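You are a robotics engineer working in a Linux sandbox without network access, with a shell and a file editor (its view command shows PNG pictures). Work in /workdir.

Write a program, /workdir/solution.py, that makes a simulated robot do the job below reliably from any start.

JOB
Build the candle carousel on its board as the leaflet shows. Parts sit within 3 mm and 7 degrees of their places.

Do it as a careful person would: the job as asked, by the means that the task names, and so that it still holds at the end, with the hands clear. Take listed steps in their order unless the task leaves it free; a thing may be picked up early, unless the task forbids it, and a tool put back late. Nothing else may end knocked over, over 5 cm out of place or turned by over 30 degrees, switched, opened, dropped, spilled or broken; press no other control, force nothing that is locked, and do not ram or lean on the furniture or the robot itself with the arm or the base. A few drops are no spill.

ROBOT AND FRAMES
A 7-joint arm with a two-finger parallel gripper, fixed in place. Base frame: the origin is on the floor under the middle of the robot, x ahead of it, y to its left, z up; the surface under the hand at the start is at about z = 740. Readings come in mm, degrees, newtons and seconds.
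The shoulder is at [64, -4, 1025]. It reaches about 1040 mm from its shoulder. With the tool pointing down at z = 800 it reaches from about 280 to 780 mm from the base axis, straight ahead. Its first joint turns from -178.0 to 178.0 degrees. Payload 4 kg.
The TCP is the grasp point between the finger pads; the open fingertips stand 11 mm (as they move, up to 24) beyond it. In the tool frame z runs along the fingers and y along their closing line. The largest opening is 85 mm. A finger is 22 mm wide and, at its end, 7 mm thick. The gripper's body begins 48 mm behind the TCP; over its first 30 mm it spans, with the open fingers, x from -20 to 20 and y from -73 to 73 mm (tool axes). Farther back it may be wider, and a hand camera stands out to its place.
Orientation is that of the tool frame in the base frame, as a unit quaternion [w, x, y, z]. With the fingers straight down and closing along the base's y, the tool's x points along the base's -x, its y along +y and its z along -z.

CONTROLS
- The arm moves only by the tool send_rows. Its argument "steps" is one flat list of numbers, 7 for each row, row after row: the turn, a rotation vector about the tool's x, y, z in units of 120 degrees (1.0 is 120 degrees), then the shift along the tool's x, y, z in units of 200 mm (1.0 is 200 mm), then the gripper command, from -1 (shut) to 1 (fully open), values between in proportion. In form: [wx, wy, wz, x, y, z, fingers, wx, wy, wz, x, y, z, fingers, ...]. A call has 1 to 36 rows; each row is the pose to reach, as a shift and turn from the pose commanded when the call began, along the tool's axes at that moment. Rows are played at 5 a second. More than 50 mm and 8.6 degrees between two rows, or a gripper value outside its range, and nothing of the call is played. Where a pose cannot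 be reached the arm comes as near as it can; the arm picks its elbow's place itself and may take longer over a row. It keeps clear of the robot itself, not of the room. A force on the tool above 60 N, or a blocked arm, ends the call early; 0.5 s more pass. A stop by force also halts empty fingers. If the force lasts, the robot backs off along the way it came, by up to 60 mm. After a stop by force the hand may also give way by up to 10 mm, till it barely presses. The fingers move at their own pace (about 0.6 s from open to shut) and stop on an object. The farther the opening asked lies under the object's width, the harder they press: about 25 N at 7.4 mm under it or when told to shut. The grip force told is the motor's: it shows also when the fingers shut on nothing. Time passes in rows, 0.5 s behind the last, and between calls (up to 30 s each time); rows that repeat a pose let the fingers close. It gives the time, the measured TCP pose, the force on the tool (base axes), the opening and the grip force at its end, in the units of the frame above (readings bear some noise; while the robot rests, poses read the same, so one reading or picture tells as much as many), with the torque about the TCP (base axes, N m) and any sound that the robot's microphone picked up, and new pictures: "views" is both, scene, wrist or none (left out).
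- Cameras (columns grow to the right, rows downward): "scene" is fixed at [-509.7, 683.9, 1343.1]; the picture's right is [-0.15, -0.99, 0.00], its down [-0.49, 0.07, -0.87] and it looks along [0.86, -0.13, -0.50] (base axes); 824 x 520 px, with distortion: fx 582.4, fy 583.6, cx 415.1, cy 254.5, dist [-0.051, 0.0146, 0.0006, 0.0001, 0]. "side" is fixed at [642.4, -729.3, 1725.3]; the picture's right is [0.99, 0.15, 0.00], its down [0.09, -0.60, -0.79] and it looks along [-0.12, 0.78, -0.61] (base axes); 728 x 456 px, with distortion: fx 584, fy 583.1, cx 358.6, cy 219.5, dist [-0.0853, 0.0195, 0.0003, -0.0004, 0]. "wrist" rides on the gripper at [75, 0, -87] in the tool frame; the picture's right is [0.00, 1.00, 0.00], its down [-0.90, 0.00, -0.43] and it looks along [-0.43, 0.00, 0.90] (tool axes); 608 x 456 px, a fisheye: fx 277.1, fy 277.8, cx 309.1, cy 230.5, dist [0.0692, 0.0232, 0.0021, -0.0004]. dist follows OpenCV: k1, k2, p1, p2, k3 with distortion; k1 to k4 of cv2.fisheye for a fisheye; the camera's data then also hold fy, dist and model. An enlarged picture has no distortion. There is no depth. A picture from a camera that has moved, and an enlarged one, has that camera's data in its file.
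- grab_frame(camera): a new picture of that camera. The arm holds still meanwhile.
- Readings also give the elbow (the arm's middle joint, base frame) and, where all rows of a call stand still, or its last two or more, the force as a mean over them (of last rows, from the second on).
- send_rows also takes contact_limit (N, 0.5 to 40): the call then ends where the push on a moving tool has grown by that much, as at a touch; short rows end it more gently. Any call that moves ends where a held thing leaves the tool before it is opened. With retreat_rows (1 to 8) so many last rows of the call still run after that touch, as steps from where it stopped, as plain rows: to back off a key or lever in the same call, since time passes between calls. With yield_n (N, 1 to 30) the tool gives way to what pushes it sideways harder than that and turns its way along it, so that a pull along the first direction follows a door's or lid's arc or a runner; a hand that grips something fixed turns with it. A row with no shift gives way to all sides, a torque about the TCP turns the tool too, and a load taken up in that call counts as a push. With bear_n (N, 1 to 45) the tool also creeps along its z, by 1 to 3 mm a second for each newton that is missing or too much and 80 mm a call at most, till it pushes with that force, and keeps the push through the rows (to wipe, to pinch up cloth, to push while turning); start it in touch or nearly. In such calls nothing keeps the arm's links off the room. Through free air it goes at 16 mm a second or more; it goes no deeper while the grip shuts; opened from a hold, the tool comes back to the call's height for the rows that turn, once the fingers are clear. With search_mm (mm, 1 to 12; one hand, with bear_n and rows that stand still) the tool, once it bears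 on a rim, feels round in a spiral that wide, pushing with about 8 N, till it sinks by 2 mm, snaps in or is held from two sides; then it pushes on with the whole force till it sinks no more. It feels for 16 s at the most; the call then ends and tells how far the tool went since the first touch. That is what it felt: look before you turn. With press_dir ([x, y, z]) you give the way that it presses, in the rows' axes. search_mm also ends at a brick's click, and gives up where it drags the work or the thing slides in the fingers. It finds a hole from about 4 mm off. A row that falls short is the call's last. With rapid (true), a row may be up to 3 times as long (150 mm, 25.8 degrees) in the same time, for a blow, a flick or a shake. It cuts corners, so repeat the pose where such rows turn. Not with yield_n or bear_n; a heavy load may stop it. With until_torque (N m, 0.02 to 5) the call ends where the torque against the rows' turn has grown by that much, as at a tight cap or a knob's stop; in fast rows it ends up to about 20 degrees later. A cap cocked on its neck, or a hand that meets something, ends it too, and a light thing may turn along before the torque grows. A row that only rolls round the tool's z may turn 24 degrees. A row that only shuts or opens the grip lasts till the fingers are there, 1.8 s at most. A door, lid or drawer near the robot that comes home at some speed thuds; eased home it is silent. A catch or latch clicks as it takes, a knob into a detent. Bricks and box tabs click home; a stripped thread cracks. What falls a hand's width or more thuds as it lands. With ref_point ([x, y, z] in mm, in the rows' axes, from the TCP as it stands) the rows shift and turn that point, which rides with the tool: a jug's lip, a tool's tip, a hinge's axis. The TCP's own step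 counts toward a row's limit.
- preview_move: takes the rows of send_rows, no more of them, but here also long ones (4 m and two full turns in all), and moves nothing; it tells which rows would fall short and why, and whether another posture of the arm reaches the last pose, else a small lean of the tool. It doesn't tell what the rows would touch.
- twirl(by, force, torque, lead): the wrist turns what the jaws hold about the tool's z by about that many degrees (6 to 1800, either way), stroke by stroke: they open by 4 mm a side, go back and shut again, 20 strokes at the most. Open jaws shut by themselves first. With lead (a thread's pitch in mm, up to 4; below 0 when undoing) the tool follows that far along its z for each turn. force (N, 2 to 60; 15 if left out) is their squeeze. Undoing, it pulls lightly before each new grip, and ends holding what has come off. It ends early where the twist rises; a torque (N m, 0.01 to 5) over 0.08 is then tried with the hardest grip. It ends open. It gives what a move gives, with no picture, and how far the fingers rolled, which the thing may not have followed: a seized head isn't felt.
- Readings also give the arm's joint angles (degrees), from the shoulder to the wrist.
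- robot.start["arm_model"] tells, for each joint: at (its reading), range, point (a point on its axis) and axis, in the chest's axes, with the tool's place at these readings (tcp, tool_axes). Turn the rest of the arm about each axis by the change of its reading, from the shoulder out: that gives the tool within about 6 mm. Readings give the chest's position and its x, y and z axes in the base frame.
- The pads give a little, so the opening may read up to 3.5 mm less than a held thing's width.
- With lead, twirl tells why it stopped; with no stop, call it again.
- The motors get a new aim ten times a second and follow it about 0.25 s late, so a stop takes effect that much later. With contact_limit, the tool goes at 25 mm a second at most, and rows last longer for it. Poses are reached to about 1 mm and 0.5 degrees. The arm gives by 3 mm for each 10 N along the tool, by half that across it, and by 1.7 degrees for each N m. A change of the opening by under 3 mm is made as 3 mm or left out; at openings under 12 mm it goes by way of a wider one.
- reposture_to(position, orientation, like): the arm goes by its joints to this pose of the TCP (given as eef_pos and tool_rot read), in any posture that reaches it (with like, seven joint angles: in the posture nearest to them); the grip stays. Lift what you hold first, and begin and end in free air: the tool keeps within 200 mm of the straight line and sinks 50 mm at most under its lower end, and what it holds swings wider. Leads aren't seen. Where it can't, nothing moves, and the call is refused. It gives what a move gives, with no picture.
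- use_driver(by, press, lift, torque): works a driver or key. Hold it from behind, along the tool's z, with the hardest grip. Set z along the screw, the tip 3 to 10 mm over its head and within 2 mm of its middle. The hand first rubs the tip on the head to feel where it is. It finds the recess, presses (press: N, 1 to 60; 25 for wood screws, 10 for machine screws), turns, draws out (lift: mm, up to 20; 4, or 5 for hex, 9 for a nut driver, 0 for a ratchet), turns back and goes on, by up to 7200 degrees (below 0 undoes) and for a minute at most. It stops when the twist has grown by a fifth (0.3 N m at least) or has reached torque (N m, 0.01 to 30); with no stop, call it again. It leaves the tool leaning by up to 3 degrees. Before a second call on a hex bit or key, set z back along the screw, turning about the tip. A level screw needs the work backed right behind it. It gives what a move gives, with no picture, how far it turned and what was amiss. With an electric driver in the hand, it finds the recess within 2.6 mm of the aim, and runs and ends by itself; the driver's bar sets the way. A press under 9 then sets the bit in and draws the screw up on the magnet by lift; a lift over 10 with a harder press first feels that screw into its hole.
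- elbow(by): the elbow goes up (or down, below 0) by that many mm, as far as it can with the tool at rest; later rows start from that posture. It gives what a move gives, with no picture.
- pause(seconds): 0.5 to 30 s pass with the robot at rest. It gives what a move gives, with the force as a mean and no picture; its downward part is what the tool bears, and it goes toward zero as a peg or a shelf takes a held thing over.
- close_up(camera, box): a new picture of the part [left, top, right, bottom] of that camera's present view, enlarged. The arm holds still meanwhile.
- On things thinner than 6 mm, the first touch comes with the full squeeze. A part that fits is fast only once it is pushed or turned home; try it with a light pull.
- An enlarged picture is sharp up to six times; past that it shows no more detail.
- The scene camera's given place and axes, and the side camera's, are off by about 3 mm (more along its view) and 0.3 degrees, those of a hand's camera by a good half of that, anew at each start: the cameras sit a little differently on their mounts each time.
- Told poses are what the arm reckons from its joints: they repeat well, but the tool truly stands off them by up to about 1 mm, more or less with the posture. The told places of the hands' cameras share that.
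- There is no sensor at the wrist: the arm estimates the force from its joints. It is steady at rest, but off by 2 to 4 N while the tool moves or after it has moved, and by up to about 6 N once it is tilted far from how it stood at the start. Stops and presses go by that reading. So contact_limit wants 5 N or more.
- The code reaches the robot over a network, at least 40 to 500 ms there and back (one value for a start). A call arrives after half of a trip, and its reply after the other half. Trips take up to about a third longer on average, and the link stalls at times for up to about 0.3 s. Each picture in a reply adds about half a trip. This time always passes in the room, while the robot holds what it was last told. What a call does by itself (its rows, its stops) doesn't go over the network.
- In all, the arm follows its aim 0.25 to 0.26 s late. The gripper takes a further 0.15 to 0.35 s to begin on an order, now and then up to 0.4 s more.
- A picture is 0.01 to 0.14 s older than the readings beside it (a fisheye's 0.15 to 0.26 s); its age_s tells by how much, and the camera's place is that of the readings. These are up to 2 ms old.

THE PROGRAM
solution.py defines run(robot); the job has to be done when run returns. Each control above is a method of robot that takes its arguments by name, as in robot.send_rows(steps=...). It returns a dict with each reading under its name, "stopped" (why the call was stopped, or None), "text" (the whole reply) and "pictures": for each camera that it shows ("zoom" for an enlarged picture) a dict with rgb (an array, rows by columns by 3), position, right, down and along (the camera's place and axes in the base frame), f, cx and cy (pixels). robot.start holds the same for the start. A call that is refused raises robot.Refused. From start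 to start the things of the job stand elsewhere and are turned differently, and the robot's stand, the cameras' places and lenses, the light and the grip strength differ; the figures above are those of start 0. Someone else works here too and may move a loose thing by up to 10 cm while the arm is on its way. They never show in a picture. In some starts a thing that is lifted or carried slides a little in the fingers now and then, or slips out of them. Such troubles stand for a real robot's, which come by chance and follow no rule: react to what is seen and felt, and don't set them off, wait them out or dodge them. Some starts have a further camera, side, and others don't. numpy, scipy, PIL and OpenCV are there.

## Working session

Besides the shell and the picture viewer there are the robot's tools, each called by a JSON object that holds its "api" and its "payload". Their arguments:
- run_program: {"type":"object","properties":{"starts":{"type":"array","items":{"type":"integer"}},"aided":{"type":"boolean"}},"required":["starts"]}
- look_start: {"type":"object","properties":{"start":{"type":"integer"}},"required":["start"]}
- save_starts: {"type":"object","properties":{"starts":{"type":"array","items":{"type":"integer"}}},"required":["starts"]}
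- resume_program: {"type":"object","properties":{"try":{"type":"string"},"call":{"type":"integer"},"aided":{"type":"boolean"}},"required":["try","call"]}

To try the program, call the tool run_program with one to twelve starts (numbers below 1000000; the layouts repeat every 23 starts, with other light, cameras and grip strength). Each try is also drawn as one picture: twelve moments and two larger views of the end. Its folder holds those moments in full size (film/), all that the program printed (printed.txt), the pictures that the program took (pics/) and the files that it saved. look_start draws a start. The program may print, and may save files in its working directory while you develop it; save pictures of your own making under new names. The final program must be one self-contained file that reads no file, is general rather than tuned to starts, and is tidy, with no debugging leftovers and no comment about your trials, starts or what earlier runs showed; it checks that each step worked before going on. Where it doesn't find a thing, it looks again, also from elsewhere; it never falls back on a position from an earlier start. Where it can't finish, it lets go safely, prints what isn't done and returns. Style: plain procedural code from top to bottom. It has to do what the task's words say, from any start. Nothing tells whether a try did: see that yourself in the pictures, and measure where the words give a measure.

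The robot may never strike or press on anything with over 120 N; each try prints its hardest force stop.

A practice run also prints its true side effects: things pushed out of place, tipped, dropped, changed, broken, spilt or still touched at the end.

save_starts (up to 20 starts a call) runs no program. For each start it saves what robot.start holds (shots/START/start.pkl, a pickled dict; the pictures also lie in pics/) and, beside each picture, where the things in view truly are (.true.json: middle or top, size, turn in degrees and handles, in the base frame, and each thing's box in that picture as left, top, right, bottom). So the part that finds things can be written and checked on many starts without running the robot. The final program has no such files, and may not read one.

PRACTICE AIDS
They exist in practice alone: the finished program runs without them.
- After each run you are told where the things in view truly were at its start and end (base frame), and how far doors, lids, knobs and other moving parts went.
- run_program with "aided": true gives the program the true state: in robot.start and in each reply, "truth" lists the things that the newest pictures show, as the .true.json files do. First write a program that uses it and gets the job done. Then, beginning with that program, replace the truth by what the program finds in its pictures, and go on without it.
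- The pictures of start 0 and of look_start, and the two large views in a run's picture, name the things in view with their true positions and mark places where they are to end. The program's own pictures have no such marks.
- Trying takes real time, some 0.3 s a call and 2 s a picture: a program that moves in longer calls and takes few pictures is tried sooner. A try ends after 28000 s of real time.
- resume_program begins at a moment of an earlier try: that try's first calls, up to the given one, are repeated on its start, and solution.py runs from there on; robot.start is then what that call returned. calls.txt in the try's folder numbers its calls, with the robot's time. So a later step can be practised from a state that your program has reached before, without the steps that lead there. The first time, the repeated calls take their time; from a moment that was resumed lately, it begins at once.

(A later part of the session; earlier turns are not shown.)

```bash
cd /workdir && cat src/h_act.py
```

```text
# ---------------------------------------------------------------- the seats

def list_seats():
    """The places of the parts in the leaflet's order, each relative to the part that carries it.
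    pins: the seats whose parts can't be taken out while this one is filled."""
    seats = []

    def add(name, on, T, pins=()):
        seats.append(dict(kind=S["kinds"][name], on=on, T=T, pins=[on, *pins], thing=None, goes=0))
        return seats[-1]
    for x, y in ((50, 50), (-50, 50), (-50, -50), (50, -50)):
        add("tealight", None, shift(x, y, -6))
    turntable = add("turntable", None, shift(0, 0, -10) @ turn("z", 30))
    for a in (0, 120, 240):
        add("tree", turntable, turn("z", a) @ shift(30.8, 0, 17))
    beam = add("beam", None, shift(0, 0, 115), [add("post", None, shift(x, 0, -13)) for x in (66, -66)])
    hub = add("hub", add("spindle", beam, shift(0, 0, -97), [turntable]), shift(0, 0, 148))
    for a in (0, 180, 60, 240, 120, 300):
        add("vane", hub, turn("z", a) @ shift(21, 0, 16))
    return seats


def drawn_at(seat):
    """The part's pose as the leaflet shows it."""
    return (drawn_at(seat["on"]) if seat["on"] else S["base"]["T"]) @ seat["T"]


def carrier(seat):
    return seat["on"]["thing"] if seat["on"] else S["base"]


def goal_of(seat):
    """The part's pose on its carrier as that really stands."""
    if carrier(seat) is None:
        return drawn_at(seat)
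    T = carrier(seat)["T"] @ seat["T"]
    if seat["kind"]["name"] == "hub":
        T = alike(S["kinds"]["spindle"], T, drawn_at(seat))
    return T


def alike(kind, T, wanted):
    """Of the poses that look the same as T, the one nearest to the wanted."""
    if not kind["count"]:
        return T @ turn("z", heading((inverse(T) @ wanted)[:3, 0]))
    return min(T @ likenesses(kind), key=lambda A: apart(A, wanted)[1])


def riders_of(thing):
    return [seat["thing"] for seat in S["seats"] if seat["thing"] and carrier(seat) is thing]


def stand_at(thing, T):
    """Notes a new pose of a built-in part, and of all that it carries."""
    for rider in riders_of(thing):
        stand_at(rider, T @ inverse(thing["T"]) @ rider["T"])
    thing["T"] = T


def built_in(*but):
    return [t for t in others(*but) if t["seat"] or t is S["held"]]


def measure_turn(thing, views, but):
    """Fits how the turntable or the hub is turned, going by its holes and by the parts that stand in them."""
    kind, T = thing["kind"], thing["T"]
    seats = [s for s in S["seats"] if carrier(s) is thing and s is not but]
    riders = [s for s in seats if s["thing"]]
    cover = built_in(thing, *[s["thing"] for s in riders])
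    whole = dict(shape=mounted(kind["shape"], [(s["kind"]["shape"], s["T"]) for s in riders]))

    def turned(T):
        return fit(whole, T, views, cover, 4.0, (0.2, 0.2, 0.1, 0.1, 0.1, 5), 0.2, 700, about=T[:3, 3])
    T, share = turned(T if riders else turned_to_marks(kind, T, views, cover))
    if riders and (share < 0.4 or (S["unsure"] and but is None)):
        best = max((turned(T @ turn("z", a)) for a in range(12, 360, 12)), key=lambda result: result[1])
        log("   scanned", share, best[1], heading((inverse(T) @ best[0])[:3, 0]))  # DBG
        T, share = best if best[1] > share + 0.06 else (T, share)
    log("   turn share", share, "by", heading((inverse(thing["T"]) @ T)[:3, 0]))  # DBG
    if share > 0.3:
        stand_at(thing, thing["T"] @ turn("z", heading((inverse(thing["T"]) @ T)[:3, 0])))


def measure_built(thing, views, but=None):
    """Fits a part that carries others, since it may have turned or shifted; the part in the seat
    named last is not relied on. Gives the share of the outline that fits."""
    kind, before = thing["kind"], thing["T"]
    give = np.array({"base": (1, 1, 0.3, 0.01, 0.01, 1), "spindle": (1, 1, 0.3, 0.6, 0.6, 0.1),
                     "beam": (1, 1, 0.3, 0.1, 0.1, 1)}.get(kind["name"], (1, 1, 0.2, 0.5, 0.5, 0.01)))
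    T, share = fit(kind, before, views, built_in(thing), 3.0, give, 0.1, 260)
    if share < 0.55:
        T, share = max((T, share), fit(kind, before, views, built_in(thing), 10.0, give * [5, 5, 1, 1, 1, 3], 0.1, 260),
                       key=lambda result: result[1])
    if kind["count"] > 2 and share > 0.25:
        stand_at(thing, T)
        measure_turn(thing, views, but)
        T, share = fit(kind, thing["T"], views, built_in(thing), 1.5, give, 0.1, 400)
    log("built", kind["name"], "share", share, "moved", T[:3, 3] - before[:3, 3], np.degrees(rotvec(T[:3, :3] @ before[:3, :3].T)), "yaw", heading((inverse(S["board"]) @ T)[:3, 0]), "at", on_board(T[:3, 3]), "tilt", angle(T[:3, 2], UP))  # DBG
    keep("built", views, built_in(thing) + [dict(kind=kind, T=T, score=share)])  # DBG
    stand_at(thing, T if share > 0.4 else before)
    return share


def seen_seated(seat, views):
    """Fits the part in its seat. Gives its pose, and a word for what the views show:
    right, wrong, gone or unclear."""
    kind, thing = seat["kind"], seat["thing"]
    if seat["on"] and seat["on"]["kind"]["count"] > 2:
        measure_built(carrier(seat), views, seat)
    if kind["count"] > 2:
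        measure_built(thing, views)
    T, share = fit(kind, thing["T"], views, others(thing), 4.0, (2, 2, 2, 4, 4, 4), 0.4)
    goal, point = alike(kind, goal_of(seat), T), kind["shape"]["middle"] * (kind["name"] != "vane")
    off, tilt = apply(T, point) - apply(goal, point), angle(T[:3, 2], goal[:3, 2])
    painted, sway = filled(kind, T, views, others(thing)), 12 if kind["name"] in ("beam", "spindle", "hub") else 4
    log("seated", kind["name"], "share", share, "painted", painted, "off", off, "tilt", tilt, "yaw", heading((inverse(drawn_at(seat)) @ T)[:3, 0]))  # DBG
    keep("seated", views, others(thing) + [dict(kind=kind, T=T, score=share)])  # DBG
    if share * min(painted / 0.7, 1) > 0.5:
        return T, "right" if np.hypot(*off[:2]) < sway and abs(off[2]) < 3 and tilt < 6.5 else "wrong"
    return T, "unclear" if painted > 0.55 else "gone"


def check_seat(seat, views):
    """Looks at a part in its seat, from more sides while in doubt; frees the seat where it is not in."""
    thing, kind, close = seat["thing"], seat["kind"], views * (len(views) == 1)
    points = cloud_of(thing)
    T, word = seen_seated(seat, views)
    if any(s["thing"] and any(pinned is seat for pinned in s["pins"]) for s in S["seats"]):
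        return True
    while word != "right" and len(close) < 3:
        travel(viewpoint(points, 160 + kind["shape"]["radius"], [camera(v)[:3, 3] for v in close], thing, 40.0))
        close.append(close_view(points, 16))
        T, word = seen_seated(seat, close)
    if word == "unclear":
        found = max((judged(kind, A, close, others(thing), 10.0) for A in [T] + rivals(thing, close)), key=lambda t: t["score"])
        if found["score"] > 0.7 and gap(kind, found["T"], thing["T"]) > 8:
            T, word = found["T"], "wrong"
    if word in ("wrong", "gone"):
        seat["thing"] = None
        thing.update(seat=None, T=T, score=0.6)
    if word == "gone":
        lose(thing)
    return seat["thing"] is not None


# ---------------------------------------------------------------- taking and setting down

def let_go(width):
    """Opens the fingers and draws them back."""
    thing = S["held"]
    if thing:
        thing["T"], S["held"] = S["tool"] @ S["grip"], None
    set_fingers(width, 3)
    move(S["aim"] @ shift(0, 0, -BACK), 10, rest=2)


def grasp(thing, plan, views):
    """Shuts the fingers on the part as planned, after a last look. Gives the part's pose in the tool's frame."""
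    kind, width = thing["kind"], plan["width"]
    held_at = inverse(thing["T"]) @ plan["tool"]
    log("plan", kind["name"], plan["cost"], plan["parts"], "spare", plan["spare"], "tilts", angle(plan["tool"][:3, 2], -UP), angle(plan["place"][:3, 2], -UP), "tcp in part", plan["G"][:3, 3])  # DBG
    S["width"] = width + plan["spare"]
    S["shunned"].append(plan["tool"])
    travel(plan["tool"] @ shift(0, 0, -BACK))
    view = close_view(cloud_of(thing), 14)
    painted = filled(kind, thing["T"], [view], others(thing))
    T, share = fit(kind, thing["T"], views + [view], others(thing), 2.5)
    T, share = fit(kind, T, [view], others(thing), 1.5, (0.5, 0.5, 0.3, 0.3, 0.3, 0.5), 0.1)
    log("last look", kind["name"], "painted", painted, "share", share, "moved", gap(kind, thing["T"], T))  # DBG
    keep("last", [view], others(thing) + [dict(kind=kind, T=T, score=share)])  # DBG
    if share < 0.4 or (painted < 0.5 and share < 0.7):
        raise Trouble(f"the {kind['name']} is not seen where it was")
    stand_at(thing, T)
    start, there = S["aim"], T @ held_at
    move(aim_for(there @ shift(0, 0, 8 - BACK)), 8, rest=1)
    if not move(aim_for(there), 5, rest=1, contact_limit=10) and apart(S["tool"], there)[0] > 2.0:
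        move(start, 8)
        raise Trouble(f"the hand met something at the {kind['name']}")
    set_fingers(width - kind.get("squeeze", width), 3)
    if hand_empty() or not -4.0 < S["reading"]["opening"] - width < 3.0:
        let_go(width + plan["spare"] + 4)
        raise Trouble(f"the fingers missed the {kind['name']}")
    S["shunned"].pop()
    return moved(inverse(plan["G"]), (inverse(S["tool"]) @ there)[:3, 3] * [1, 0, 1])


def pick(thing, plan, views):
    """Takes the part as planned and lifts it clear."""
    S["grip"] = grasp(thing, plan, views)
    S["held"], S["hold"], S["came from"] = thing, plan["width"], thing["T"]
    if not move(moved(S["aim"], 30 * UP), 6, rest=2):
        check_hold()
        raise Trouble(f"the {thing['kind']['name']} could not be lifted")
    measure_held()


def drag(thing):
    """Draws a part that the fingers can't get round a little way toward open ground."""
    plan = plan_drag(thing)
    if plan is None:
        raise Trouble(f"the hand can't get at the {thing['kind']['name']}")
    T, way = plan
    log("drag", thing["kind"]["name"], on_board(T[:3, 3]), way @ S["board"][:3, :3], "tilt", angle(T[:3, 2], -UP))  # DBG
    S["width"] = 0.0
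    travel(moved(T, 20 * UP))
    move(aim_for(moved(T, 5 * UP)), 5, rest=1)
    move(moved(S["aim"], -8 * UP), 1.5, rest=1, contact_limit=6)
    move(moved(S["aim"], (S["tool"][2, 3] - S["aim"][2, 3] - 1.5) * UP), 2, rest=1)
    move(moved(S["aim"], way), 3, rest=1, contact_limit=20)
    move(moved(S["aim"], 22 * UP), 5, rest=1)
    thing["T"] = moved(thing["T"], 0.6 * way)


def place_for(targets, rise):
    """The best of the targets for the part as it is held: the part's pose and the spare opening."""
    poses, extra = spread_out(S["held"]["kind"], targets)
    near, grip = obstacles(others(S["held"]), *[T[:3, 3] for T, _ in targets]), dict(G=inverse(S["grip"]), width=S["hold"])
    stand = best_stand(S["held"]["kind"], grip, poses, extra, near, rise, PLACE_TILT + 8)
    return stand and (poses[stand[1]], stand[2])


def tool_with(T, height=0.0):
    """The tool pose that puts the held part so high over the pose T."""
    return moved(T, height * UP) @ inverse(S["grip"])


def height_over(T):
    return (S["tool"] @ S["grip"])[2, 3] - T[2, 3]


def line_up(T, heights):
    """Goes down in steps, each of which trims the held part's place over the pose T."""
    for height in heights:
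        move(aim_for(tool_with(T, height)), 4, rest=2)
        log("   lined up", (S["tool"] @ S["grip"])[:2, 3] - T[:2, 3])  # DBG


def lower(T, height, speed, limit):
    """Goes straight down till the held part stands that high over T or meets something."""
    free = move(moved(S["aim"], (height - height_over(T)) * UP), speed, rest=1, contact_limit=limit)
    check_hold()
    return free


def lay_down(targets):
    """Lays the held part down at one of the targets."""
    place = place_for(targets, 30.0) if targets else None
    if not place:
        return False
    T, spare = place
    travel(tool_with(T, 25))
    measure_held()
    line_up(T, [20])
    if not (lower(T, 5, 4, 9.0) and lower(T, -0.5, 1.5, 6.0)) and height_over(T) > 4:
        S["blocked"].append(apply(T, S["held"]["kind"]["cloud"]))
        move(moved(S["aim"], 30 * UP), 8, rest=1)
        raise Trouble(f"something lies where the {S['held']['kind']['name']} was to be laid")
    log("laid", S["held"]["kind"]["name"], height_over(T))  # DBG
    let_go(S["hold"] + spare)
    return True


def hover_over(seat):
    """Brings the held part over its seat and measures both. Gives the part's goal and the spare opening."""
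    kind = seat["kind"]
    height = kind["sink"] + {"tree": 36.0, "vane": 24.0}.get(kind["name"], 15.0)
    for _ in range(3):
        place = place_for([(goal_of(seat), 0.0)], height)
        if not place:
            raise Trouble(f"no room to set the {kind['name']} in as it is held")
        planned, spare = place
        hover = tool_with(planned, height)
        aside = moved(hover, -42 * unit((hover[:3, :3] @ S["eye"][:3, 3]) * [1, 1, 0]))
        travel(aside if kind["name"] == "hub" else hover)
        check_hold()
        S["held"]["T"] = S["tool"] @ S["grip"]
        if measure_built(carrier(seat), [close_view(cloud_of(carrier(seat)), 16)]) < 0.4:
            S["unsure"] = True
        goal = alike(kind, goal_of(seat), planned)
        if gap(kind, goal, planned) < 8:
            break
    if kind["name"] == "hub":
        move(hover, 12, rest=2)
    if not measure_held():
        raise Trouble(f"the {kind['name']} sits badly in the fingers")
    return alike(kind, goal, S["tool"] @ S["grip"]), spare


def press_in(seat, goal, aside, limit):
    """Lowers the held part into its seat, so far aside of it (along and across the hand). True when it is home."""
    sink, across = seat["kind"]["sink"], unit(S["tool"][:3, 1] * [1, 1, 0])
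    goal = moved(goal, aside[0] * np.cross(across, UP) + aside[1] * across)
    line_up(goal, [sink + 9, sink + 3])
    if sink < 50 or (lower(goal, sink - 8, 1.5, limit) and lower(goal, 30, 5, limit)):
        lower(goal, -2, 1.5, limit)
    log("insert", seat["kind"]["name"], aside, "height", height_over(goal), "force", S["reading"]["wrist_force"], "side", ((S["tool"] @ S["grip"])[:2, 3] - goal[:2, 3]))  # DBG
    if height_over(goal) < 2.0:
        return True
    move(moved(S["aim"], (sink + 15 - height_over(goal)) * UP), 5, rest=2)
    return False


def insert(seat):
    """Sets the held part into its seat, lets go of it and checks it."""
    thing, kind = S["held"], seat["kind"]
    for aside, limit in (((0, 0), 10), ((0, 0), 16), ((1.8, 0), 12), ((-1.8, 0), 12), ((0, 1.8), 12), ((0, -1.8), 12)):
        goal, spare = hover_over(seat)
        if press_in(seat, goal, aside, limit):
            break
    else:
        raise Trouble(f"the {kind['name']} does not go into its seat")
    let_go(S["hold"] + spare)
    thing["seat"], seat["thing"] = seat, thing
    thing["T"] = alike(kind, goal_of(seat), drawn_at(seat))
    points = np.vstack([cloud_of(t) for t in [thing] + [carrier(seat)] * (kind["name"] in ("tree", "vane"))])
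    if not check_seat(seat, [close_view(points, 16)]):
        S["unsure"] = True
        raise Trouble(f"the {kind['name']} does not sit right")
    S["unsure"] |= all(s["thing"] for s in S["seats"])


def off_true(seat):
    """By what turn about its axis and by what shift the turntable or the hub would come to the leaflet's pose."""
    T = seat["thing"]["T"]
    wanted = alike(seat["kind"], drawn_at(seat), T)
    return wrap(heading(wanted[:3, 0]) - heading(T[:3, 0])), (wanted[:3, 3] - T[:3, 3]) * [1, 1, 0]


def crooked():
    """The seats of the turntable and the hub, where these need setting straight."""
    sway = 2.0 if all(s["thing"] for s in S["seats"]) else 4.0
    return [s for s in S["seats"] if s["thing"] and s["kind"]["count"] > 2 and s["goes"] < 8
            and (abs(off_true(s)[0]) > 3.5 or np.linalg.norm(off_true(s)[1]) > sway)]


def straighten(seat):
    """Turns and shifts the turntable or the hub to the leaflet's pose, holding it or a part that stands in it."""
    thing, views = seat["thing"], []
    for _ in range(2):
        travel(viewpoint(cloud_of(thing), 220, [camera(v)[:3, 3] for v in views], thing, 25.0))
        views.append(close_view(cloud_of(thing), 30))
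    measure_built(thing, views)
    if not any(s is seat for s in crooked()):
        return
    (degrees, by), centre = off_true(seat), thing["T"][:3, 3]
    log("straighten", thing["kind"]["name"], degrees, by)  # DBG
    steps = [shift(*(centre + share * by)) @ turn("z", share * degrees) @ shift(*-centre) for share in np.linspace(0, 1, 9)]
    near = obstacles(others(thing, *riders_of(thing)), centre)
    for handle in [thing] + riders_of(thing):
        plan = plan_move(handle, [(handle["T"], 0.0)], others(handle))
        if plan and all(ease(D @ plan["tool"]) > 0 and room_at(D @ plan["tool"], load_of(plan["width"], spare=plan["spare"]), near) > 2
                        for D in steps):
            grasp(handle, plan, views)
            play(paced([D @ S["aim"] for D in steps], 2.0, 3.0) + [steps[-1] @ S["aim"]] * 2, contact_limit=15)
            let_go(plan["width"] + plan["spare"])
            stand_at(thing, steps[-1] @ thing["T"])
            S["unsure"] = True
            return
    raise Trouble(f"no grip to set the {thing['kind']['name']} straight")


def free_seats(kind):
    return [seat for seat in S["seats"] if seat["kind"] is kind and not seat["thing"]]


def goals_for(kind):
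    """The goals (pose, cost) of the free seats for a kind of part; the first comes cheapest."""
    return [(goal_of(seat), 2.0 * (k > 0)) for k, seat in enumerate(free_seats(kind))]


def shift_part(thing, views):
    """Lays a part down elsewhere, where it is out of the way and can be taken for its seat."""
    for targets in ways_on(thing) if can_take(thing, others(thing)) else []:
        plan = plan_move(thing, targets, others(thing))
        if plan:
            pick(thing, plan, views)
            if not lay_down(targets):
                raise Trouble(f"no room to lay the {thing['kind']['name']} down")
            return True
    return False


def work_on(seat):
    """One step toward filling a seat: finding a part, clearing the way, turning the part or setting it in.
    Parts near the base come first, since the carousel grows over them."""
    kind = seat["kind"]
    if not loose(kind):
        survey()
        return
    thing = min(loose(kind), key=lambda t: (t["tries"] // 3, bool(in_the_way(kind, t["T"], t)), t["score"] < 0.55,
                                            kind["name"] == "tree" and t["T"][2, 2] > 0.7,
                                            np.linalg.norm(on_board(middle_of(t))[:2])))
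    thing["tries"] += 1
    cover = in_the_way(kind, thing["T"], thing) + in_the_way(kind, goal_of(seat), thing)
    if cover and shift_part(cover[0], inspect(cover[0])):
        return
    views = inspect(thing)
    goals = [(T, cost + 30.0 * bool(cost and in_the_way(kind, T, thing))) for T, cost in goals_for(kind)]
    plan = plan_move(thing, goals, others(thing), kind["sink"] + 15.0)
    if plan:
        pick(thing, plan, views)
        insert(free_seats(kind)[plan["target"]])
    elif not shift_part(thing, views):
        near = sorted((cKDTree(cloud_of(t)).query(middle_of(thing))[0], k, t) for k, t in enumerate(loose()) if t is not thing)
        near = [t for distance, _, t in near if distance < 130] * (not can_take(thing, others(thing)))
        near = [t for t in near if can_take(thing, others(thing, t))] or near * can_take(thing, others(thing, *near))
        if not any(shift_part(t, inspect(t)) for t in near):
            drag(thing)


def recover():
    """After trouble: notes a lost part, or lays down the one that is still held."""
    thing = S["held"]
    thing["T"] = S["tool"] @ S["grip"]
    if hand_empty():
        S["held"], S["unsure"] = None, True
        lose(thing)
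        set_fingers(40)
        return
    as_held = [pose(thing["T"][:3, :3])]
    if not (lay_down(free_places(thing) + [(S["came from"], 2.0)]) or lay_down(free_places(thing, as_held))):
        raise Trouble(f"no place to lay the {thing['kind']['name']} down")


def give_up_hold():
    """Lowers what is held till it rests on something, and lets go."""
    move(moved(S["aim"], (TABLE_TOP + S["board"][2, 3] - S["tool"][2, 3]) * UP), 4, contact_limit=6)
    let_go(S["hold"] + 8)
    S["unsure"] = True


def review():
    """Looks at all that is built from three sides and frees the seats whose parts are not in."""
    S["unsure"] = False
    built = [seat for seat in S["seats"] if seat["thing"]]
    points, views = np.vstack([cloud_of(S["base"])] + [cloud_of(seat["thing"]) for seat in built]), []
    for _ in range(3 * bool(built)):
        travel(viewpoint(points, 200 + 0.7 * np.ptp(points[:, 2]), [camera(v)[:3, 3] for v in views], lean=45.0))
        views.append(close_view(points))
    if views:
        measure_built(S["base"], views)
    for seat in reversed(built):
        check_seat(seat, views)


def build():
    """Fills the seats in their order. Stops at a seat that takes too many goes."""
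    failures = 0
    for _ in range(250):
        seat = next((s for s in S["seats"] if not s["thing"]), None)
        try:
            if S["held"]:
                recover() if failures < 3 or hand_empty() else give_up_hold()
            elif S["lost"]:
                kind, point = S["lost"].pop()
                if lacking(kind):
                    search_near(kind, point)
            elif S["unsure"]:
                review()
            elif crooked():
                seat = crooked()[0]
                seat["goes"] += 1
                straighten(seat)
            elif seat is None or seat["goes"] >= 16:
                return
            else:
                seat["goes"] += 1
                log("=== seat", seat["kind"]["name"], "go", seat["goes"], "t", S["reading"]["time"], "cpu", time.process_time())  # DBG
                work_on(seat)
        except (Trouble, S["robot"].Refused) as trouble:
            print(f"At {S['reading']['time']:.0f} s: {trouble}.")
            log("TROUBLE", trouble)  # DBG
            S["troubles"] = S.get("troubles", 0) + 1  # DBG
            if S["troubles"] >= MOST_TROUBLES: return  # DBG
        failures = failures + 1 if S["held"] else 0


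def prepare(robot):
    S.clear()
    S.update(robot=robot, mount=np.eye(4), grey=np.float32([180] * 3), width=85.0, held=None, table=740.0,
             offset=np.zeros(3), room=np.zeros((0, 3)), lost=[], blocked=[], shunned=[], surveys=0, unsure=False)
    take_reading(robot.start)
    S["aim"], S["lens"] = S["tool"], wide_view(robot.start)
    S["eye"] = inverse(S["tool"]) @ S["lens"]["told"]
    corners = np.array([(x * BOARD[0], y * BOARD[1], BOARD_TOP) for x, y in ((1, 1), (-1, 1), (-1, -1), (1, -1))])
    S["rim"] = np.vstack([line_points(a, b, 4.0) for a, b in zip(corners, np.roll(corners, 1, axis=0))])
    learn_arm()
    describe_kit()
    S["seats"] = list_seats()


def run(robot):
    prepare(robot)
    try:
        find_base()
        survey()
        if any(lacking(seat["kind"]) for seat in S["seats"]):
            survey()
        build()
        travel(viewpoint(S["board"][None, :3, 3], 450, least=S["board"][2, 3] + 300))
    except Trouble as trouble:
        print(f"Stopped: {trouble}.")
    missing = [seat["kind"]["name"] for seat in S["seats"] if not seat["thing"]]
    print("Not done: " + ", ".join(missing) if missing else "The carousel is built.")
```

```bash
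cd /workdir && cat src/a_math.py src/e_arm.py src/f_plan.py
```

```text
"""Builds the candle carousel: finds each part by fitting its shape to the hand camera's pictures,
plans a clear grip, measures the part in the fingers, sets it in by feel and checks the result."""
import itertools

import cv2
import numpy as np
from scipy import ndimage
from scipy.spatial import ConvexHull, cKDTree
from scipy.spatial.transform import Rotation

cv2.setNumThreads(1)
UP = np.array([0.0, 0.0, 1.0])


# ---------------------------------------------------------------- poses (4 x 4, mm and degrees)

def unit(v):
    v = np.asarray(v, float)
    return v / (np.linalg.norm(v, axis=-1, keepdims=True) + 1e-12)


def pose(R=np.eye(3), p=(0, 0, 0)):
    T = np.eye(4)
    T[:3, :3], T[:3, 3] = R, p
    return T


def shift(x, y, z):
    return pose(p=(x, y, z))


def spin(vector):
    """Rotation matrix of a rotation vector in radians."""
    return cv2.Rodrigues(np.asarray(vector, float).reshape(3, 1))[0]


def turn(axis, degrees):
    return pose(spin(np.eye(3)["xyz".index(axis)] * np.radians(degrees)))


def rotvec(R):
    return Rotation.from_matrix(R).as_rotvec()


def inverse(T):
    return pose(T[:3, :3].T, -T[:3, :3].T @ T[:3, 3])


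def apply(T, points):
    return np.asarray(points, float) @ T[:3, :3].T + T[:3, 3]


def moved(T, by):
    T = T.copy()
    T[..., :3, 3] += by
    return T


def angle(a, b):
    return np.degrees(np.arccos(np.clip(unit(a) @ unit(b), -1, 1)))


def apart(A, B):
    """Distance and angle between two poses."""
    cosine = (np.trace(A[:3, :3].T @ B[:3, :3]) - 1) / 2
    return np.linalg.norm(A[:3, 3] - B[:3, 3]), np.degrees(np.arccos(np.clip(cosine, -1, 1)))


def between(A, B, share):
    R = A[:3, :3] @ spin(rotvec(A[:3, :3].T @ B[:3, :3]) * share)
    return pose(R, A[:3, 3] + (B[:3, 3] - A[:3, 3]) * share)


def swing(a, b):
    """The shortest rotation that takes direction a to direction b."""
    axis = np.cross(unit(a), unit(b))
    if np.linalg.norm(axis) < 1e-6:
        axis = np.cross(a, [0.6, 0.8, 0.013])
    return spin(unit(axis) * np.radians(angle(a, b)))


def heading(v):
    return np.degrees(np.arctan2(v[1], v[0]))


def wrap(degrees, period=360):
    return (degrees + period / 2) % period - period / 2


# ---------------------------------------------------------------- the arm

def learn_arm():
    """Link lengths, from the arm's model with all joints turned back to zero."""
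    start = S["robot"].start
    model = start["arm_model"]
    points = np.array(model["point"] + [model["tcp"]], float) + start["chest position"]
    for k in range(6, -1, -1):
        R = spin(unit(model["axis"][k]) * -np.radians(model["at"][k]))
        points[k + 1:] = (points[k + 1:] - points[k]) @ R.T + points[k]
    heights = points[:, 2]
    S["arm"] = dict(shoulder=np.array([*points[0, :2], heights[1]]), side=points[5, 1] - points[0, 1],
                    upper=heights[3] - heights[1], fore=heights[5] - heights[3], hand=heights[7] - heights[5])


def joints_for(T):
    """Joint angles of the elbow-up posture for one tool pose or many; stretched out where the arm is too short."""
    arm = S["arm"]
    upper, fore = arm["upper"], arm["fore"]
    x, y, z = (T[..., :3, 3] - arm["hand"] * T[..., :3, 2] - arm["shoulder"]).T
    out = np.sqrt(np.maximum(x * x + y * y - arm["side"] ** 2, 1.0))
    q4 = np.arccos(np.clip((out * out + z * z - upper ** 2 - fore ** 2) / (2 * upper * fore), -1, 1))
    q1 = np.arctan2(y, x) - np.arctan2(arm["side"], out)
    q2 = np.arctan2(out, z) - np.arctan2(fore * np.sin(q4), upper + fore * np.cos(q4))
    c1, s1, c2, s2 = np.cos(q1), np.sin(q1), np.cos(q2 + q4), np.sin(q2 + q4)
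    forearm = np.array([[c1 * c2, s1 * c2, -s2], [-s1, c1, 0 * c1], [c1 * s2, s1 * s2, c2]])
    M = np.einsum("ij...,...jk->ik...", forearm, T[..., :3, :3])
    q5, q6 = -np.arctan2(M[1, 2], M[0, 2]), np.arccos(np.clip(M[2, 2], -1, 1))
    return np.degrees([q1, q2, 0 * q1, q4, q5, q6, -np.arctan2(-M[2, 1], M[2, 0])])


def tool_for(q):
    arm = S["arm"]
    return (shift(*arm["shoulder"]) @ turn("z", q[0]) @ shift(0, arm["side"], 0) @ turn("y", q[1])
            @ shift(0, 0, arm["upper"]) @ turn("y", q[3]) @ shift(0, 0, arm["fore"]) @ turn("z", -q[4])
            @ turn("y", q[5]) @ turn("z", 180 - q[6]) @ shift(0, 0, arm["hand"]))


def ease(T):
    """How many degrees the nearest joint has left to its working limit at a tool pose."""
    q = joints_for(T)
    return np.min([q[3] - 14, 141 - q[3], 105 - abs(q[4]), q[5] - 14, 113 - q[5], 166 - abs(q[6])], axis=0)


def take_reading(reply):
    w, x, y, z = reply["tool_rot"]
    S["reading"] = reply
    S["tool"] = pose(Rotation.from_quat([x, y, z, w]).as_matrix(), S["offset"] + reply["eef_pos"])
    log("reading", reply["time"], S["tool"][:3, 3], reply["wrist_force"], reply["opening"], reply["grasp_force"], reply["joint angles"], reply["stopped"], [l for l in reply["text"].split("\n") if l.split(":")[0] not in QUIET])  # DBG
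    return reply


def rows_for(start, poses):
    rows = []
    for T in poses:
        step = inverse(start) @ T
        rows += [*np.degrees(rotvec(step[:3, :3])) / 120, *step[:3, 3] / 200, S["width"] / 42.5 - 1]
    return [float(v) for v in rows]


def play(poses, **options):
    """Sends tool poses as rows, in as many calls as needed. False when a call was cut short."""
    while poses:
        count = 1
        while count < min(36, len(poses)) and apart(S["aim"], poses[count])[1] < 160:
            count += 1
        now, poses = poses[:count], poses[count:]
        extra = {k: v for k, v in options.items() if k != "views" or not poses}
        reply = take_reading(S["robot"].send_rows(steps=rows_for(S["aim"], now), **extra))
        distance, degrees = apart(S["tool"], now[-1])
        log("   aim error", (S["tool"][:3, 3] - now[-1][:3, 3]).round(1), round(degrees, 2), len(now), extra)  # DBG
        if reply["stopped"] or distance > 12 or degrees > 4:
            line = [between(a, b, s) for a, b in zip([S["aim"]] + now, now) for s in np.linspace(0, 1, 11)]
            S["aim"] = min(line, key=lambda T: np.dot(apart(T, S["tool"]), (1, 2)))
            if np.dot(apart(S["aim"], S["tool"]), (1, 2)) > 9:
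                S["aim"] = S["tool"]
            return False
        S["aim"] = now[-1]
    return True


def paced(poses, speed, rate=8.0):
    """Rows along a path of poses, at most speed (mm) and rate (degrees) apart, eased at both ends."""
    gaps = [apart(a, b) for a, b in zip(poses, poses[1:])]
    clock = np.r_[0, np.cumsum([max(d / speed, a / rate) + 1e-9 for d, a in gaps])]
    count = int(np.ceil(clock[-1]))
    steps = np.ones(count) if count < 3 else np.r_[0.5, np.ones(count - 1), 0.5]
    rows = []
    for t in np.cumsum(steps) / steps.sum() * clock[-1]:
        k = min(np.searchsorted(clock, t), len(gaps))
        rows.append(between(poses[k - 1], poses[k], (t - clock[k - 1]) / (clock[k] - clock[k - 1])))
    return rows


def move(T, speed=40.0, rest=0, **options):
    """A straight move, then so many rows at rest."""
    return play(paced([S["aim"], T], speed) + [T] * rest, **options)


def set_fingers(width, rest=2):
    S["width"] = float(np.clip(width, 0, 85))
    play([S["aim"]] * rest)


def aim_for(T):
    """The aim that brings the tool to a near pose, allowing for how it stands off its aim now."""
    return T @ inverse(S["tool"]) @ S["aim"]


def sweep(A, B):
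    """Tool poses from A to B with all joints turning evenly."""
    a, b = joints_for(A), joints_for(B)
    if apart(A, S["aim"])[1] < 20:
        a[6] = S["reading"]["joint angles"][6] + wrap(a[6] - S["reading"]["joint angles"][6])
    count = int(max(np.abs(b - a).max() / 10, apart(A, B)[0] / 30)) + 2
    return [A] + [tool_for(a + (b - a) * k / count) for k in range(1, count)] + [B]


# ---------------------------------------------------------------- room for the hand

BACK = 45.0  # how far behind a grip the hand stands before and after it
PICK_TILT, PLACE_TILT = 62.0, 70.0


class Trouble(Exception):
    """A step did not work."""


def others(*these):
    return [t for t in S["things"] if all(t is not this for this in these)]


def loose(kind=None):
    return [t for t in others(S["held"]) if "holds" in t["kind"] and t["seat"] is None
            and (kind is None or t["kind"] is kind)]


def cloud_of(thing):
    return apply(thing["T"], thing["kind"]["cloud"])


def on_board(points):
    return apply(inverse(S["board"]), points)


def ground(points):
    """Height of the base, the board or the table under points."""
    x, y, _ = np.abs(np.moveaxis(on_board(points), -1, 0))
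    level = np.where((x < BOARD[0] + 1) & (y < BOARD[1] + 1), BOARD_TOP, TABLE_TOP)
    return S["board"][2, 3] + np.where(np.hypot(x, y) < 96, 0.0, level)


def obstacles(things, *places):
    """A tree of points on the things and the fixed surroundings, closely spaced near the given places."""
    cloud = np.vstack([S["room"]] + [cloud_of(t) for t in things])
    cloud = cloud[cloud[:, 2] > ground(cloud) + 0.5]
    near = np.zeros(len(cloud), bool)
    for place in places:
        near |= np.linalg.norm(cloud - place, axis=1) < 90
    rim = apply(S["board"], S["rim"])
    return cKDTree(np.vstack([cloud[near], cloud[~near][thinned(cloud[~near], 7.0)], rim]))


def swept_boxes(width, spare=0.0, back=0.0):
    """The hand's boxes as it comes in from so far back and shuts by spare, with a margin round its body."""
    boxes, shut = hand_boxes(width + spare), hand_boxes(width)
    boxes[:, [2, 5]] = shut[:, [2, 5]]
    boxes[:, 4] -= back
    boxes[2:5] += [-1, 1, 0, 1, 0, 1]
    boxes[5:] += [-3, 3, 0, 3, -3, 3]
    boxes[5:, 2] = -50
    return boxes


def hand_gap(T, boxes, cloud):
    """How far the points lie from the hand at T, up to 25 mm."""
    P = (cloud - T[:3, 3]) @ T[:3, :3]
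    P[:, 1] = np.abs(P[:, 1])
    x, y, z = P[(P[:, 2] < 50) & (P[:, 1] < 105) & (np.abs(P[:, 0] - 22) < 105)].T
    middle, half = (boxes[:, ::2] + boxes[:, 1::2]).T[..., None] / 2, (boxes[:, 1::2] - boxes[:, ::2]).T[..., None] / 2
    gaps = [np.abs(v - middle[k]) - half[k] for k, v in enumerate((x, y, z))]
    return np.maximum(np.maximum(gaps[0], gaps[1]), gaps[2]).min(initial=25.0)


def ground_gap(tools, boxes):
    """How far the hand stands over the ground, for one tool pose or many."""
    corners = np.vstack([boxes[:, [i, 3, 5]] * [1, side, 1] for i in (0, 1) for side in (1, -1)])
    points = corners @ np.swapaxes(tools[..., :3, :3], -1, -2) + tools[..., None, :3, 3]
    return (points[..., 2] - ground(points)).min(-1)


def forearm_gap(T, cloud):
    """How far the points lie from the forearm at a tool pose, up to 25 mm."""
    arm, (q1, q2) = S["arm"], joints_for(T)[:2]
    wrist = T[:3, 3] - arm["hand"] * T[:3, 2]
    way = arm["shoulder"] + arm["upper"] * (turn("z", q1) @ turn("y", q2))[:3, 2] - wrist
    P = cloud[cloud[:, 2] > wrist[2] - 80] - wrist
    return np.linalg.norm(P - np.outer(np.clip(P @ way / (way @ way), 0, 1), way), axis=1).min(initial=80.0) - 55


def load_of(width, kind=None, grip=None, spare=0.0):
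    """The hand's boxes at an opening, and points on the part that it holds (tool frame)."""
    points = apply(grip, kind["cloud"][::len(kind["cloud"]) // 150 + 1]) if kind else np.zeros((0, 3))
    return swept_boxes(width, spare), points


def room_at(T, load, near):
    """How much room the hand, its load and the forearm have at a tool pose; near is a tree of obstacles."""
    boxes, points = load[0], apply(T, load[1])
    return min(hand_gap(T, boxes, near.data), ground_gap(T, boxes), forearm_gap(T, near.data),
               near.query(points, distance_upper_bound=27)[0].min(initial=27) - 2,
               (points[:, 2] - ground(points)).min(initial=25))


def way_up(T, level, load, near):
    """A pose at about that height which a straight move from T reaches with room to spare."""
    least = min(room_at(T, load, near) - 1.5, 5.0)
    outward = unit((T[:3, 3] - S["arm"]["shoulder"]) * [1, 1, 0])
    away = unit((T[:3, 3] - S["board"][:3, 3]) * [1, 1, 0])
    asides = [out * outward for out in (0, -25, 25, -60, 60, -110)] + [60 * away, 130 * away]
    for way, aside in itertools.product((UP, UP - T[:3, 2], -T[:3, 2]), asides):
        top = moved(T, way * max(level - T[2, 3], 0) / max(way[2], 0.3) + aside)
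        shares = np.linspace(1, 0, int(apart(T, top)[0] / 12) + 1, endpoint=False)[::-1]
        if ease(top) > -3 and all(room_at(between(T, top, s), load, near) > least for s in shares):
            return top
    return None


def has_way_out(T, load, near):
    """Whether the hand gets from T to above all that stands about it."""
    about = near.data[np.linalg.norm(near.data[:, :2] - T[:2, 3], axis=1) < 130]
    return way_up(T, about[:, 2].max(initial=0) + 25, load, near) is not None


def crowding(gap, wanted):
    return np.where(gap < 0.8, np.inf, 2.0 * np.clip(1 - gap / wanted, 0, 1) ** 2)


# ---------------------------------------------------------------- choosing grips

def likenesses(kind):
    """The turns that bring a part onto itself."""
    return np.array(kind["twins"] if kind["count"] else [turn("z", a) for a in range(0, 360, 15)])


def grips_of(kind):
    """The ways to hold a part: the tool's pose in the part's frame, the width held and a cost."""
    if "grips" in kind:
        return kind["grips"]
    grips, sparse = [], kind["cloud"][::len(kind["cloud"]) // 60 + 1]
    for hold, a, side in itertools.product(kind["holds"], range(0, 360, 15), (1, -1)):
        width, y, z = hold["width"], side * hold["axis"], spin(hold["axis"] * np.radians(a)) @ X_AXIS
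        R = np.c_[np.cross(y, z), y, z]
        if kind["round"] and side < 0 and hold["axis"] is Y_AXIS:
            continue
        flat = hold["points"] @ R
        pads = swept_boxes(width)[:2] + [-1, 1, 0.7, 0, 0, 1]
        rest = np.vstack([swept_boxes(width)[2:], swept_boxes(width + 5, 5, BACK)])
        for depth, aside in itertools.product((5, 6.5, 8, 9.5, 12, 15, 20), (0, -5, 5)):
            tip, x = flat[:, 2].min() + depth, flat[:, 0].mean() + aside
            under = flat[(np.abs(flat[:, 0] - x) < 9.5) & (flat[:, 2] < tip - 1.4)]
            spread = np.linalg.norm(np.ptp(under, axis=0)) if len(under) else 0
            G = pose(R, R @ [x, flat[:, 1].mean(), tip - tip_reach(width)])
            if spread < 3.5 or hand_gap(G, pads, kind["cloud"]) < 0 or hand_gap(G, rest, kind["cloud"]) < 0.3:
                continue
            end_on = kind["count"] == 0 and angle(apply(G, S["eye"][:3, 3]), UP) < 14
            hidden = behind_hand(dict(told=G @ S["eye"], tool=G, opening=width), sparse).mean()
            cost = (hold["cost"] + 5 / (1 + spread) + 0.05 * abs(under[:, 0].mean() - x) + 1.5 * end_on + 5 * max(0, hidden - 0.5)
                    + 0.15 * max(0, 5 - (tip - under[:, 2].mean())))
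            turns = range(0, 360 // kind["count"], 15) if kind["count"] > 2 else [0]
            grips += [dict(G=turn("z", t) @ G, width=width, cost=cost) for t in turns]
    kind["grips"] = grips
    return grips


def tilt_cost(down, most):
    """down: the downward part of the tool's z."""
    tilt = np.degrees(np.arccos(np.clip(down, -1, 1)))
    return np.where(tilt > most, np.inf, (tilt / 45) ** 2)


def best_stand(kind, grip, poses, extra, near, rise, most, bound=30.0, rough=False):
    """Of the poses of a part, the one at which the hand can best take it or leave it with this grip.
    Gives the cost, the pose's index and the spare opening; None where none is under the bound."""
    tools, width = poses @ grip["G"], grip["width"]
    costs = extra + tilt_cost(-tools[:, 2, 2], most)
    for T in S["shunned"]:
        costs = costs + 2.0 * (np.abs(tools - T).reshape(-1, 16) @ np.tile([1, 1, 1, 0.04], 4) < 1.5)
    open_ones = np.flatnonzero(costs < bound)
    open_ones = open_ones[ground_gap(tools[open_ones], swept_boxes(width, 5.0)) > 0.8]
    if not len(open_ones):
        return None
    tools, costs = tools[open_ones], costs[open_ones]
    slack = np.min([ease(T) for T in (tools, tools @ shift(0, 0, -BACK), moved(tools, rise * UP))], axis=0)
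    costs += np.where(slack < 0, np.inf, 1.5 * np.clip(1 - slack / 20, 0, 1) ** 2) + np.abs(joints_for(tools)[6]) / 500
    best, load = None, load_of(width, kind, inverse(grip["G"]))
    for spare, surcharge in ((10.0, 0.0), (5.0, 0.6)):
        boxes = swept_boxes(width, spare, BACK)
        least = costs + surcharge + crowding(ground_gap(tools, boxes), 4.0)
        for k in np.argsort(least):
            if least[k] > bound - 0.05:
                break
            T = tools[k]
            gap = hand_gap(T, boxes, near.data)
            for dz in (10, 22, 35):
                if least[k] + crowding(gap, 7.0) < bound:
                    gap = min(gap, hand_gap(moved(T, dz * UP), load[0], near.data))
            cost = least[k] + crowding(gap, 7.0)
            if cost < bound and (rough or forearm_gap(T, near.data) > 0 and has_way_out(moved(T, rise * UP), load, near)
                                 and has_way_out(T @ shift(0, 0, -BACK), load_of(width + spare), near)):
                bound, best = cost, (cost, open_ones[k], spare)
    return best


def taken_as(thing):
    """Poses (pose, cost) as which a part can be taken: a round one with its y level, and a vane
    also a little rolled, since the fingers roll its block square as they shut."""
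    T = thing["T"]
    if thing["kind"]["name"] == "vane":
        return [(T @ shift(0, 0, 6) @ turn("x", a) @ shift(0, 0, -6), abs(a) / 8) for a in (0, -12, 12, -24, 24)]
    return [(T if thing["kind"]["count"] else T @ turn("z", heading(T[2])), 0.0)]


def spread_out(kind, targets):
    """Poses and costs of the targets (pose, cost) in all turns that look alike."""
    twins = likenesses(kind)
    return np.concatenate([T @ twins for T, _ in targets]), np.repeat([cost for _, cost in targets], len(twins))


def plan_move(thing, targets, things, rise=30.0, rough=False):
    """The best way to take a part and leave it at one of the targets (pose, cost); None where there is none.
    A rough plan is only nearly the best, and the ways to and fro aren't checked."""
    if not targets:
        return None
    kind, grips = thing["kind"], grips_of(thing["kind"])
    (starts, surcharge), (ends, extra) = spread_out(kind, taken_as(thing)), spread_out(kind, targets)
    pointing, own = np.array([g["G"][:3, 2] for g in grips]), np.array([g["cost"] for g in grips])
    taking = (tilt_cost(-pointing @ starts[:, 2, :3].T, PICK_TILT) + surcharge).min(1)
    leaving = (tilt_cost(-pointing @ ends[:, 2, :3].T, PLACE_TILT) + extra).min(1)
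    plan, bound, near = None, 30.0, None
    for i in np.argsort(own + taking + leaving):
        if own[i] + taking[i] + leaving[i] > (0.7 * bound if rough else bound - 0.2):
            break
        if near is None:
            near = obstacles(things, middle_of(thing), thing["T"][:3, 3], *[T[:3, 3] for T, _ in targets])
        take = best_stand(kind, grips[i], starts, surcharge, near, 30.0, PICK_TILT, bound - own[i] - leaving[i], rough)
        leave = take and best_stand(kind, grips[i], ends, extra, near, rise, PLACE_TILT, bound - own[i] - take[0], rough)
        if leave:
            bound = own[i] + take[0] + leave[0]
            plan = dict(grips[i], cost=bound, tool=starts[take[1]] @ grips[i]["G"], spare=take[2],
                        target=leave[1] * len(targets) // len(ends))
            plan.update(place=ends[leave[1]] @ grips[i]["G"], parts=(own[i], take[0], leave[0]))  # DBG
    return plan


def can_take(thing, things):
    return plan_move(thing, taken_as(thing), things) is not None


def free_places(thing, rests=None):
    """Steady poses (pose, cost) for a part on clear stretches of the board, in easy reach."""
    kind, B = thing["kind"], S["board"]
    taken = cKDTree(on_board(np.vstack([cloud_of(t)[::3] for t in others(thing)] + S["blocked"][-2:]))[:, :2])
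    spots = np.stack(np.meshgrid(np.arange(-350, 351, 14.0), np.arange(-140, 141, 14.0), [BOARD_TOP]), -1).reshape(-1, 3)
    bother = (np.abs(np.linalg.norm((apply(B, spots) - S["arm"]["shoulder"])[:, :2], axis=1) - 500) / 8
              + np.linalg.norm(spots - on_board(middle_of(thing)), axis=1) / 40
              + np.clip(210 - np.linalg.norm(spots, axis=1), 0, None) / 3)
    places = []
    for rest in rests or kind["rests"][kind["name"] == "tree":]:
        usual = min(angle(rest[2, :3], up) for up in kind["ups"]) < 20
        on_end = abs(rest[2, 2 * kind["round"]]) > 0.99 and kind["name"] in ("post", "beam")
        for yaw in [0] if kind["round"] and abs(rest[2, 2]) > 0.99 else range(0, 360, 45):
            T = turn("z", yaw) @ rest @ shift(*-kind["shape"]["middle"])
            T = moved(T, -apply(T, kind["shape"]["corners"])[:, 2].min() * UP)
            points = apply(T, kind["cloud"])
            points = spots[:, None, :2] + points[thinned(points[:, :2], 12.0), :2]
            room = taken.query(points)[0].min(1) * (np.abs(points) < np.subtract(BOARD, 8)).all((1, 2))
            k = np.argmax(np.where(room > 10, np.minimum(room, 50) - bother, -np.inf))
            if room[k] > 10 and (rests or not on_end):
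                places.append((B @ moved(T, spots[k]), 2.0 * (not usual) + max(0, 40 - room[k]) / 30))
    return places


def ways_on(thing):
    """Places to lay a part down: first those from which one move takes it to its seat, then two, then three."""
    places, targets, rise = free_places(thing), goals_for(thing["kind"]), thing["kind"]["sink"] + 15.0
    for _ in range(3):
        plans = [plan_move(dict(thing, T=T), targets, others(thing), rise, True) for T, _ in places]
        targets, rise = [(T, cost + plan["cost"]) for (T, cost), plan in zip(places, plans) if plan], 30.0
        places = [place for place, plan in zip(places, plans) if not plan]
        yield targets


def in_the_way(kind, T, but):
    """Loose parts that lie on top of a part at this pose, or in it."""
    points = apply(T, kind["cloud"])
    column = cKDTree(points[:, :2])
    found = []
    for other in loose():
        cloud = cloud_of(other)
        distance, k = column.query(cloud[:, :2], distance_upper_bound=2.0)
        over = cloud[np.isfinite(distance), 2] - points[k[np.isfinite(distance)], 2]
        if other is not but and len(over) > 8 and np.median(over) > 0:
            found.append(other)
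    return found


def plan_drag(thing):
    """How to draw a part toward open ground with the shut fingertips on its top: the tool's pose and the shift."""
    points, weight = cloud_of(thing), apply(thing["T"], thing["kind"]["weight"])
    top = max(points[np.linalg.norm((points - weight)[:, :2], axis=1) < 10], key=lambda p: p[2])
    near, load = obstacles(others(thing), top), load_of(0.0)
    beside, least = cKDTree(near.data[:, :2]), min(near.query(points)[0].min(), 2.5) - 1

    def promise(way):
        clear = all(near.query(points + share * way)[0].min() > least for share in (0.3, 0.6, 1))
        return (on_board(points + way)[:, 1].min() > -195, clear,
                np.minimum(beside.query((points + way)[:, :2])[0], 40).mean())
    ways = sorted((28 * turn("z", a)[:3, 0] for a in range(0, 360, 15)), key=promise, reverse=True)
    for way, tilt, bearing, roll in itertools.product(ways[:6], (0, 20, 35, 50), range(0, 360, 30), (0, 90, 180, 270)):
        edge = (7 if roll % 180 else 11) * (tilt > 0)
        T = shift(*top) @ turn("z", bearing) @ turn("y", 180 - tilt) @ shift(-edge, 0, -tip_reach(0)) @ turn("z", roll)
        path = [moved(T, share * way + dz * UP) for share in (0, 0.5, 1) for dz in (0, 20)]
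        if (ease(np.array(path)).min() > 3 and all(room_at(A, load, near) > 2.5 for A in path)
                and has_way_out(path[1], load, near)):
            return T, way
    return None


# ---------------------------------------------------------------- going from place to place

def present_load():
    if S["held"]:
        return load_of(S["hold"], S["held"]["kind"], S["grip"])
    return load_of(min(S["width"], S["reading"]["opening"]), spare=abs(S["width"] - S["reading"]["opening"]))


def travel(B, **options):
    """Goes up, across and down to a tool pose, no higher than is needed to pass everything."""
    A = S["aim"]
    near, load = obstacles(others(S["held"]), A[:3, 3], B[:3, 3]), present_load()
    for level in np.arange(min(A[2, 3], B[2, 3]), S["board"][2, 3] + 480, 25):
        a, b = way_up(A, level, load, near), way_up(B, level, load, near)
        if a is not None and b is not None and all(room_at(T, load, near) > 16 for T in sweep(a, b)):
            break
    else:
        raise Trouble("no clear way for the hand")
    speed = 32.0 if S["held"] else 45.0
    log("travel", A[:3, 3], B[:3, 3], level, joints_for(B))  # DBG
    rows = paced([A, a], 25.0) + paced(sweep(a, b), speed) + [b] + paced([b, B], 25.0) + [B] * 2
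    if not play(rows, **options):
        if S["held"]:
            check_hold()
        raise Trouble("the hand was stopped on its way")
    if np.dot(apart(S["aim"], S["tool"]), (1, 2)) > 3.0:
        S["aim"] = between(S["aim"], S["tool"], 0.7)
    if abs(S["reading"]["joint angles"][2]) > 20:
        take_reading(S["robot"].elbow(by=200))
        play([S["aim"]] * 2, **options)


def viewpoint(points, distance, unlike=(), skip=None, lean=0.0, least=0.0):
    """A tool pose from which the hand camera sees the points well, and from another side than from
    the places in unlike. lean: the wanted angle between the line of sight and the vertical.
    least: the lowest height for the TCP."""
    middle = (points.min(0) + points.max(0)) / 2
    points = points[::len(points) // 40 + 1]
    cover = [t for t in others(skip) if "holds" in t["kind"] and np.linalg.norm(middle_of(t) - middle) < 260]
    ahead = turn("x", 180) @ turn("y", 8) @ shift(*-S["eye"][:3, 3])
    rolls = np.array([turn("z", a) @ ahead for a in range(0, 360, 20)])
    now = joints_for(S["aim"])[:, None]
    tools, costs = [], []
    for tilt, bearing in [(0, 0)] + list(itertools.product((17, 34, 48), range(0, 360, 40))):
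        out = turn("z", bearing)[:3, :3] @ turn("y", tilt)[:3, 2]
        eye = pose(swing(UP, out), middle + distance * out)
        hidden = behind_things(dict(told=eye), points, cover).mean()
        alike = sum(max(0, 33 - angle(out, other - middle)) for other in unlike)
        T = eye @ rolls
        slack = ease(T)
        tools.append(T)
        costs.append(4 * hidden + alike / 8 + (abs(tilt - lean) / 35) ** 2 + np.abs(joints_for(T) - now).max(0) / 120
                     + np.where((slack < 2) | (T[:, 2, 3] < least), np.inf, np.clip(1 - slack / 20, 0, 1)))
    tools, costs = np.concatenate(tools), np.concatenate(costs)
    near, load = obstacles(others(S["held"])), present_load()
    for k in np.argsort(costs)[:np.isfinite(costs).sum()]:
        if room_at(tools[k], load, near) > 20 and has_way_out(tools[k], load, near):
            return tools[k]
    if distance > 450:
        raise Trouble("no place to look from")
    return viewpoint(points, distance + 60, unlike, skip, lean, least)
```

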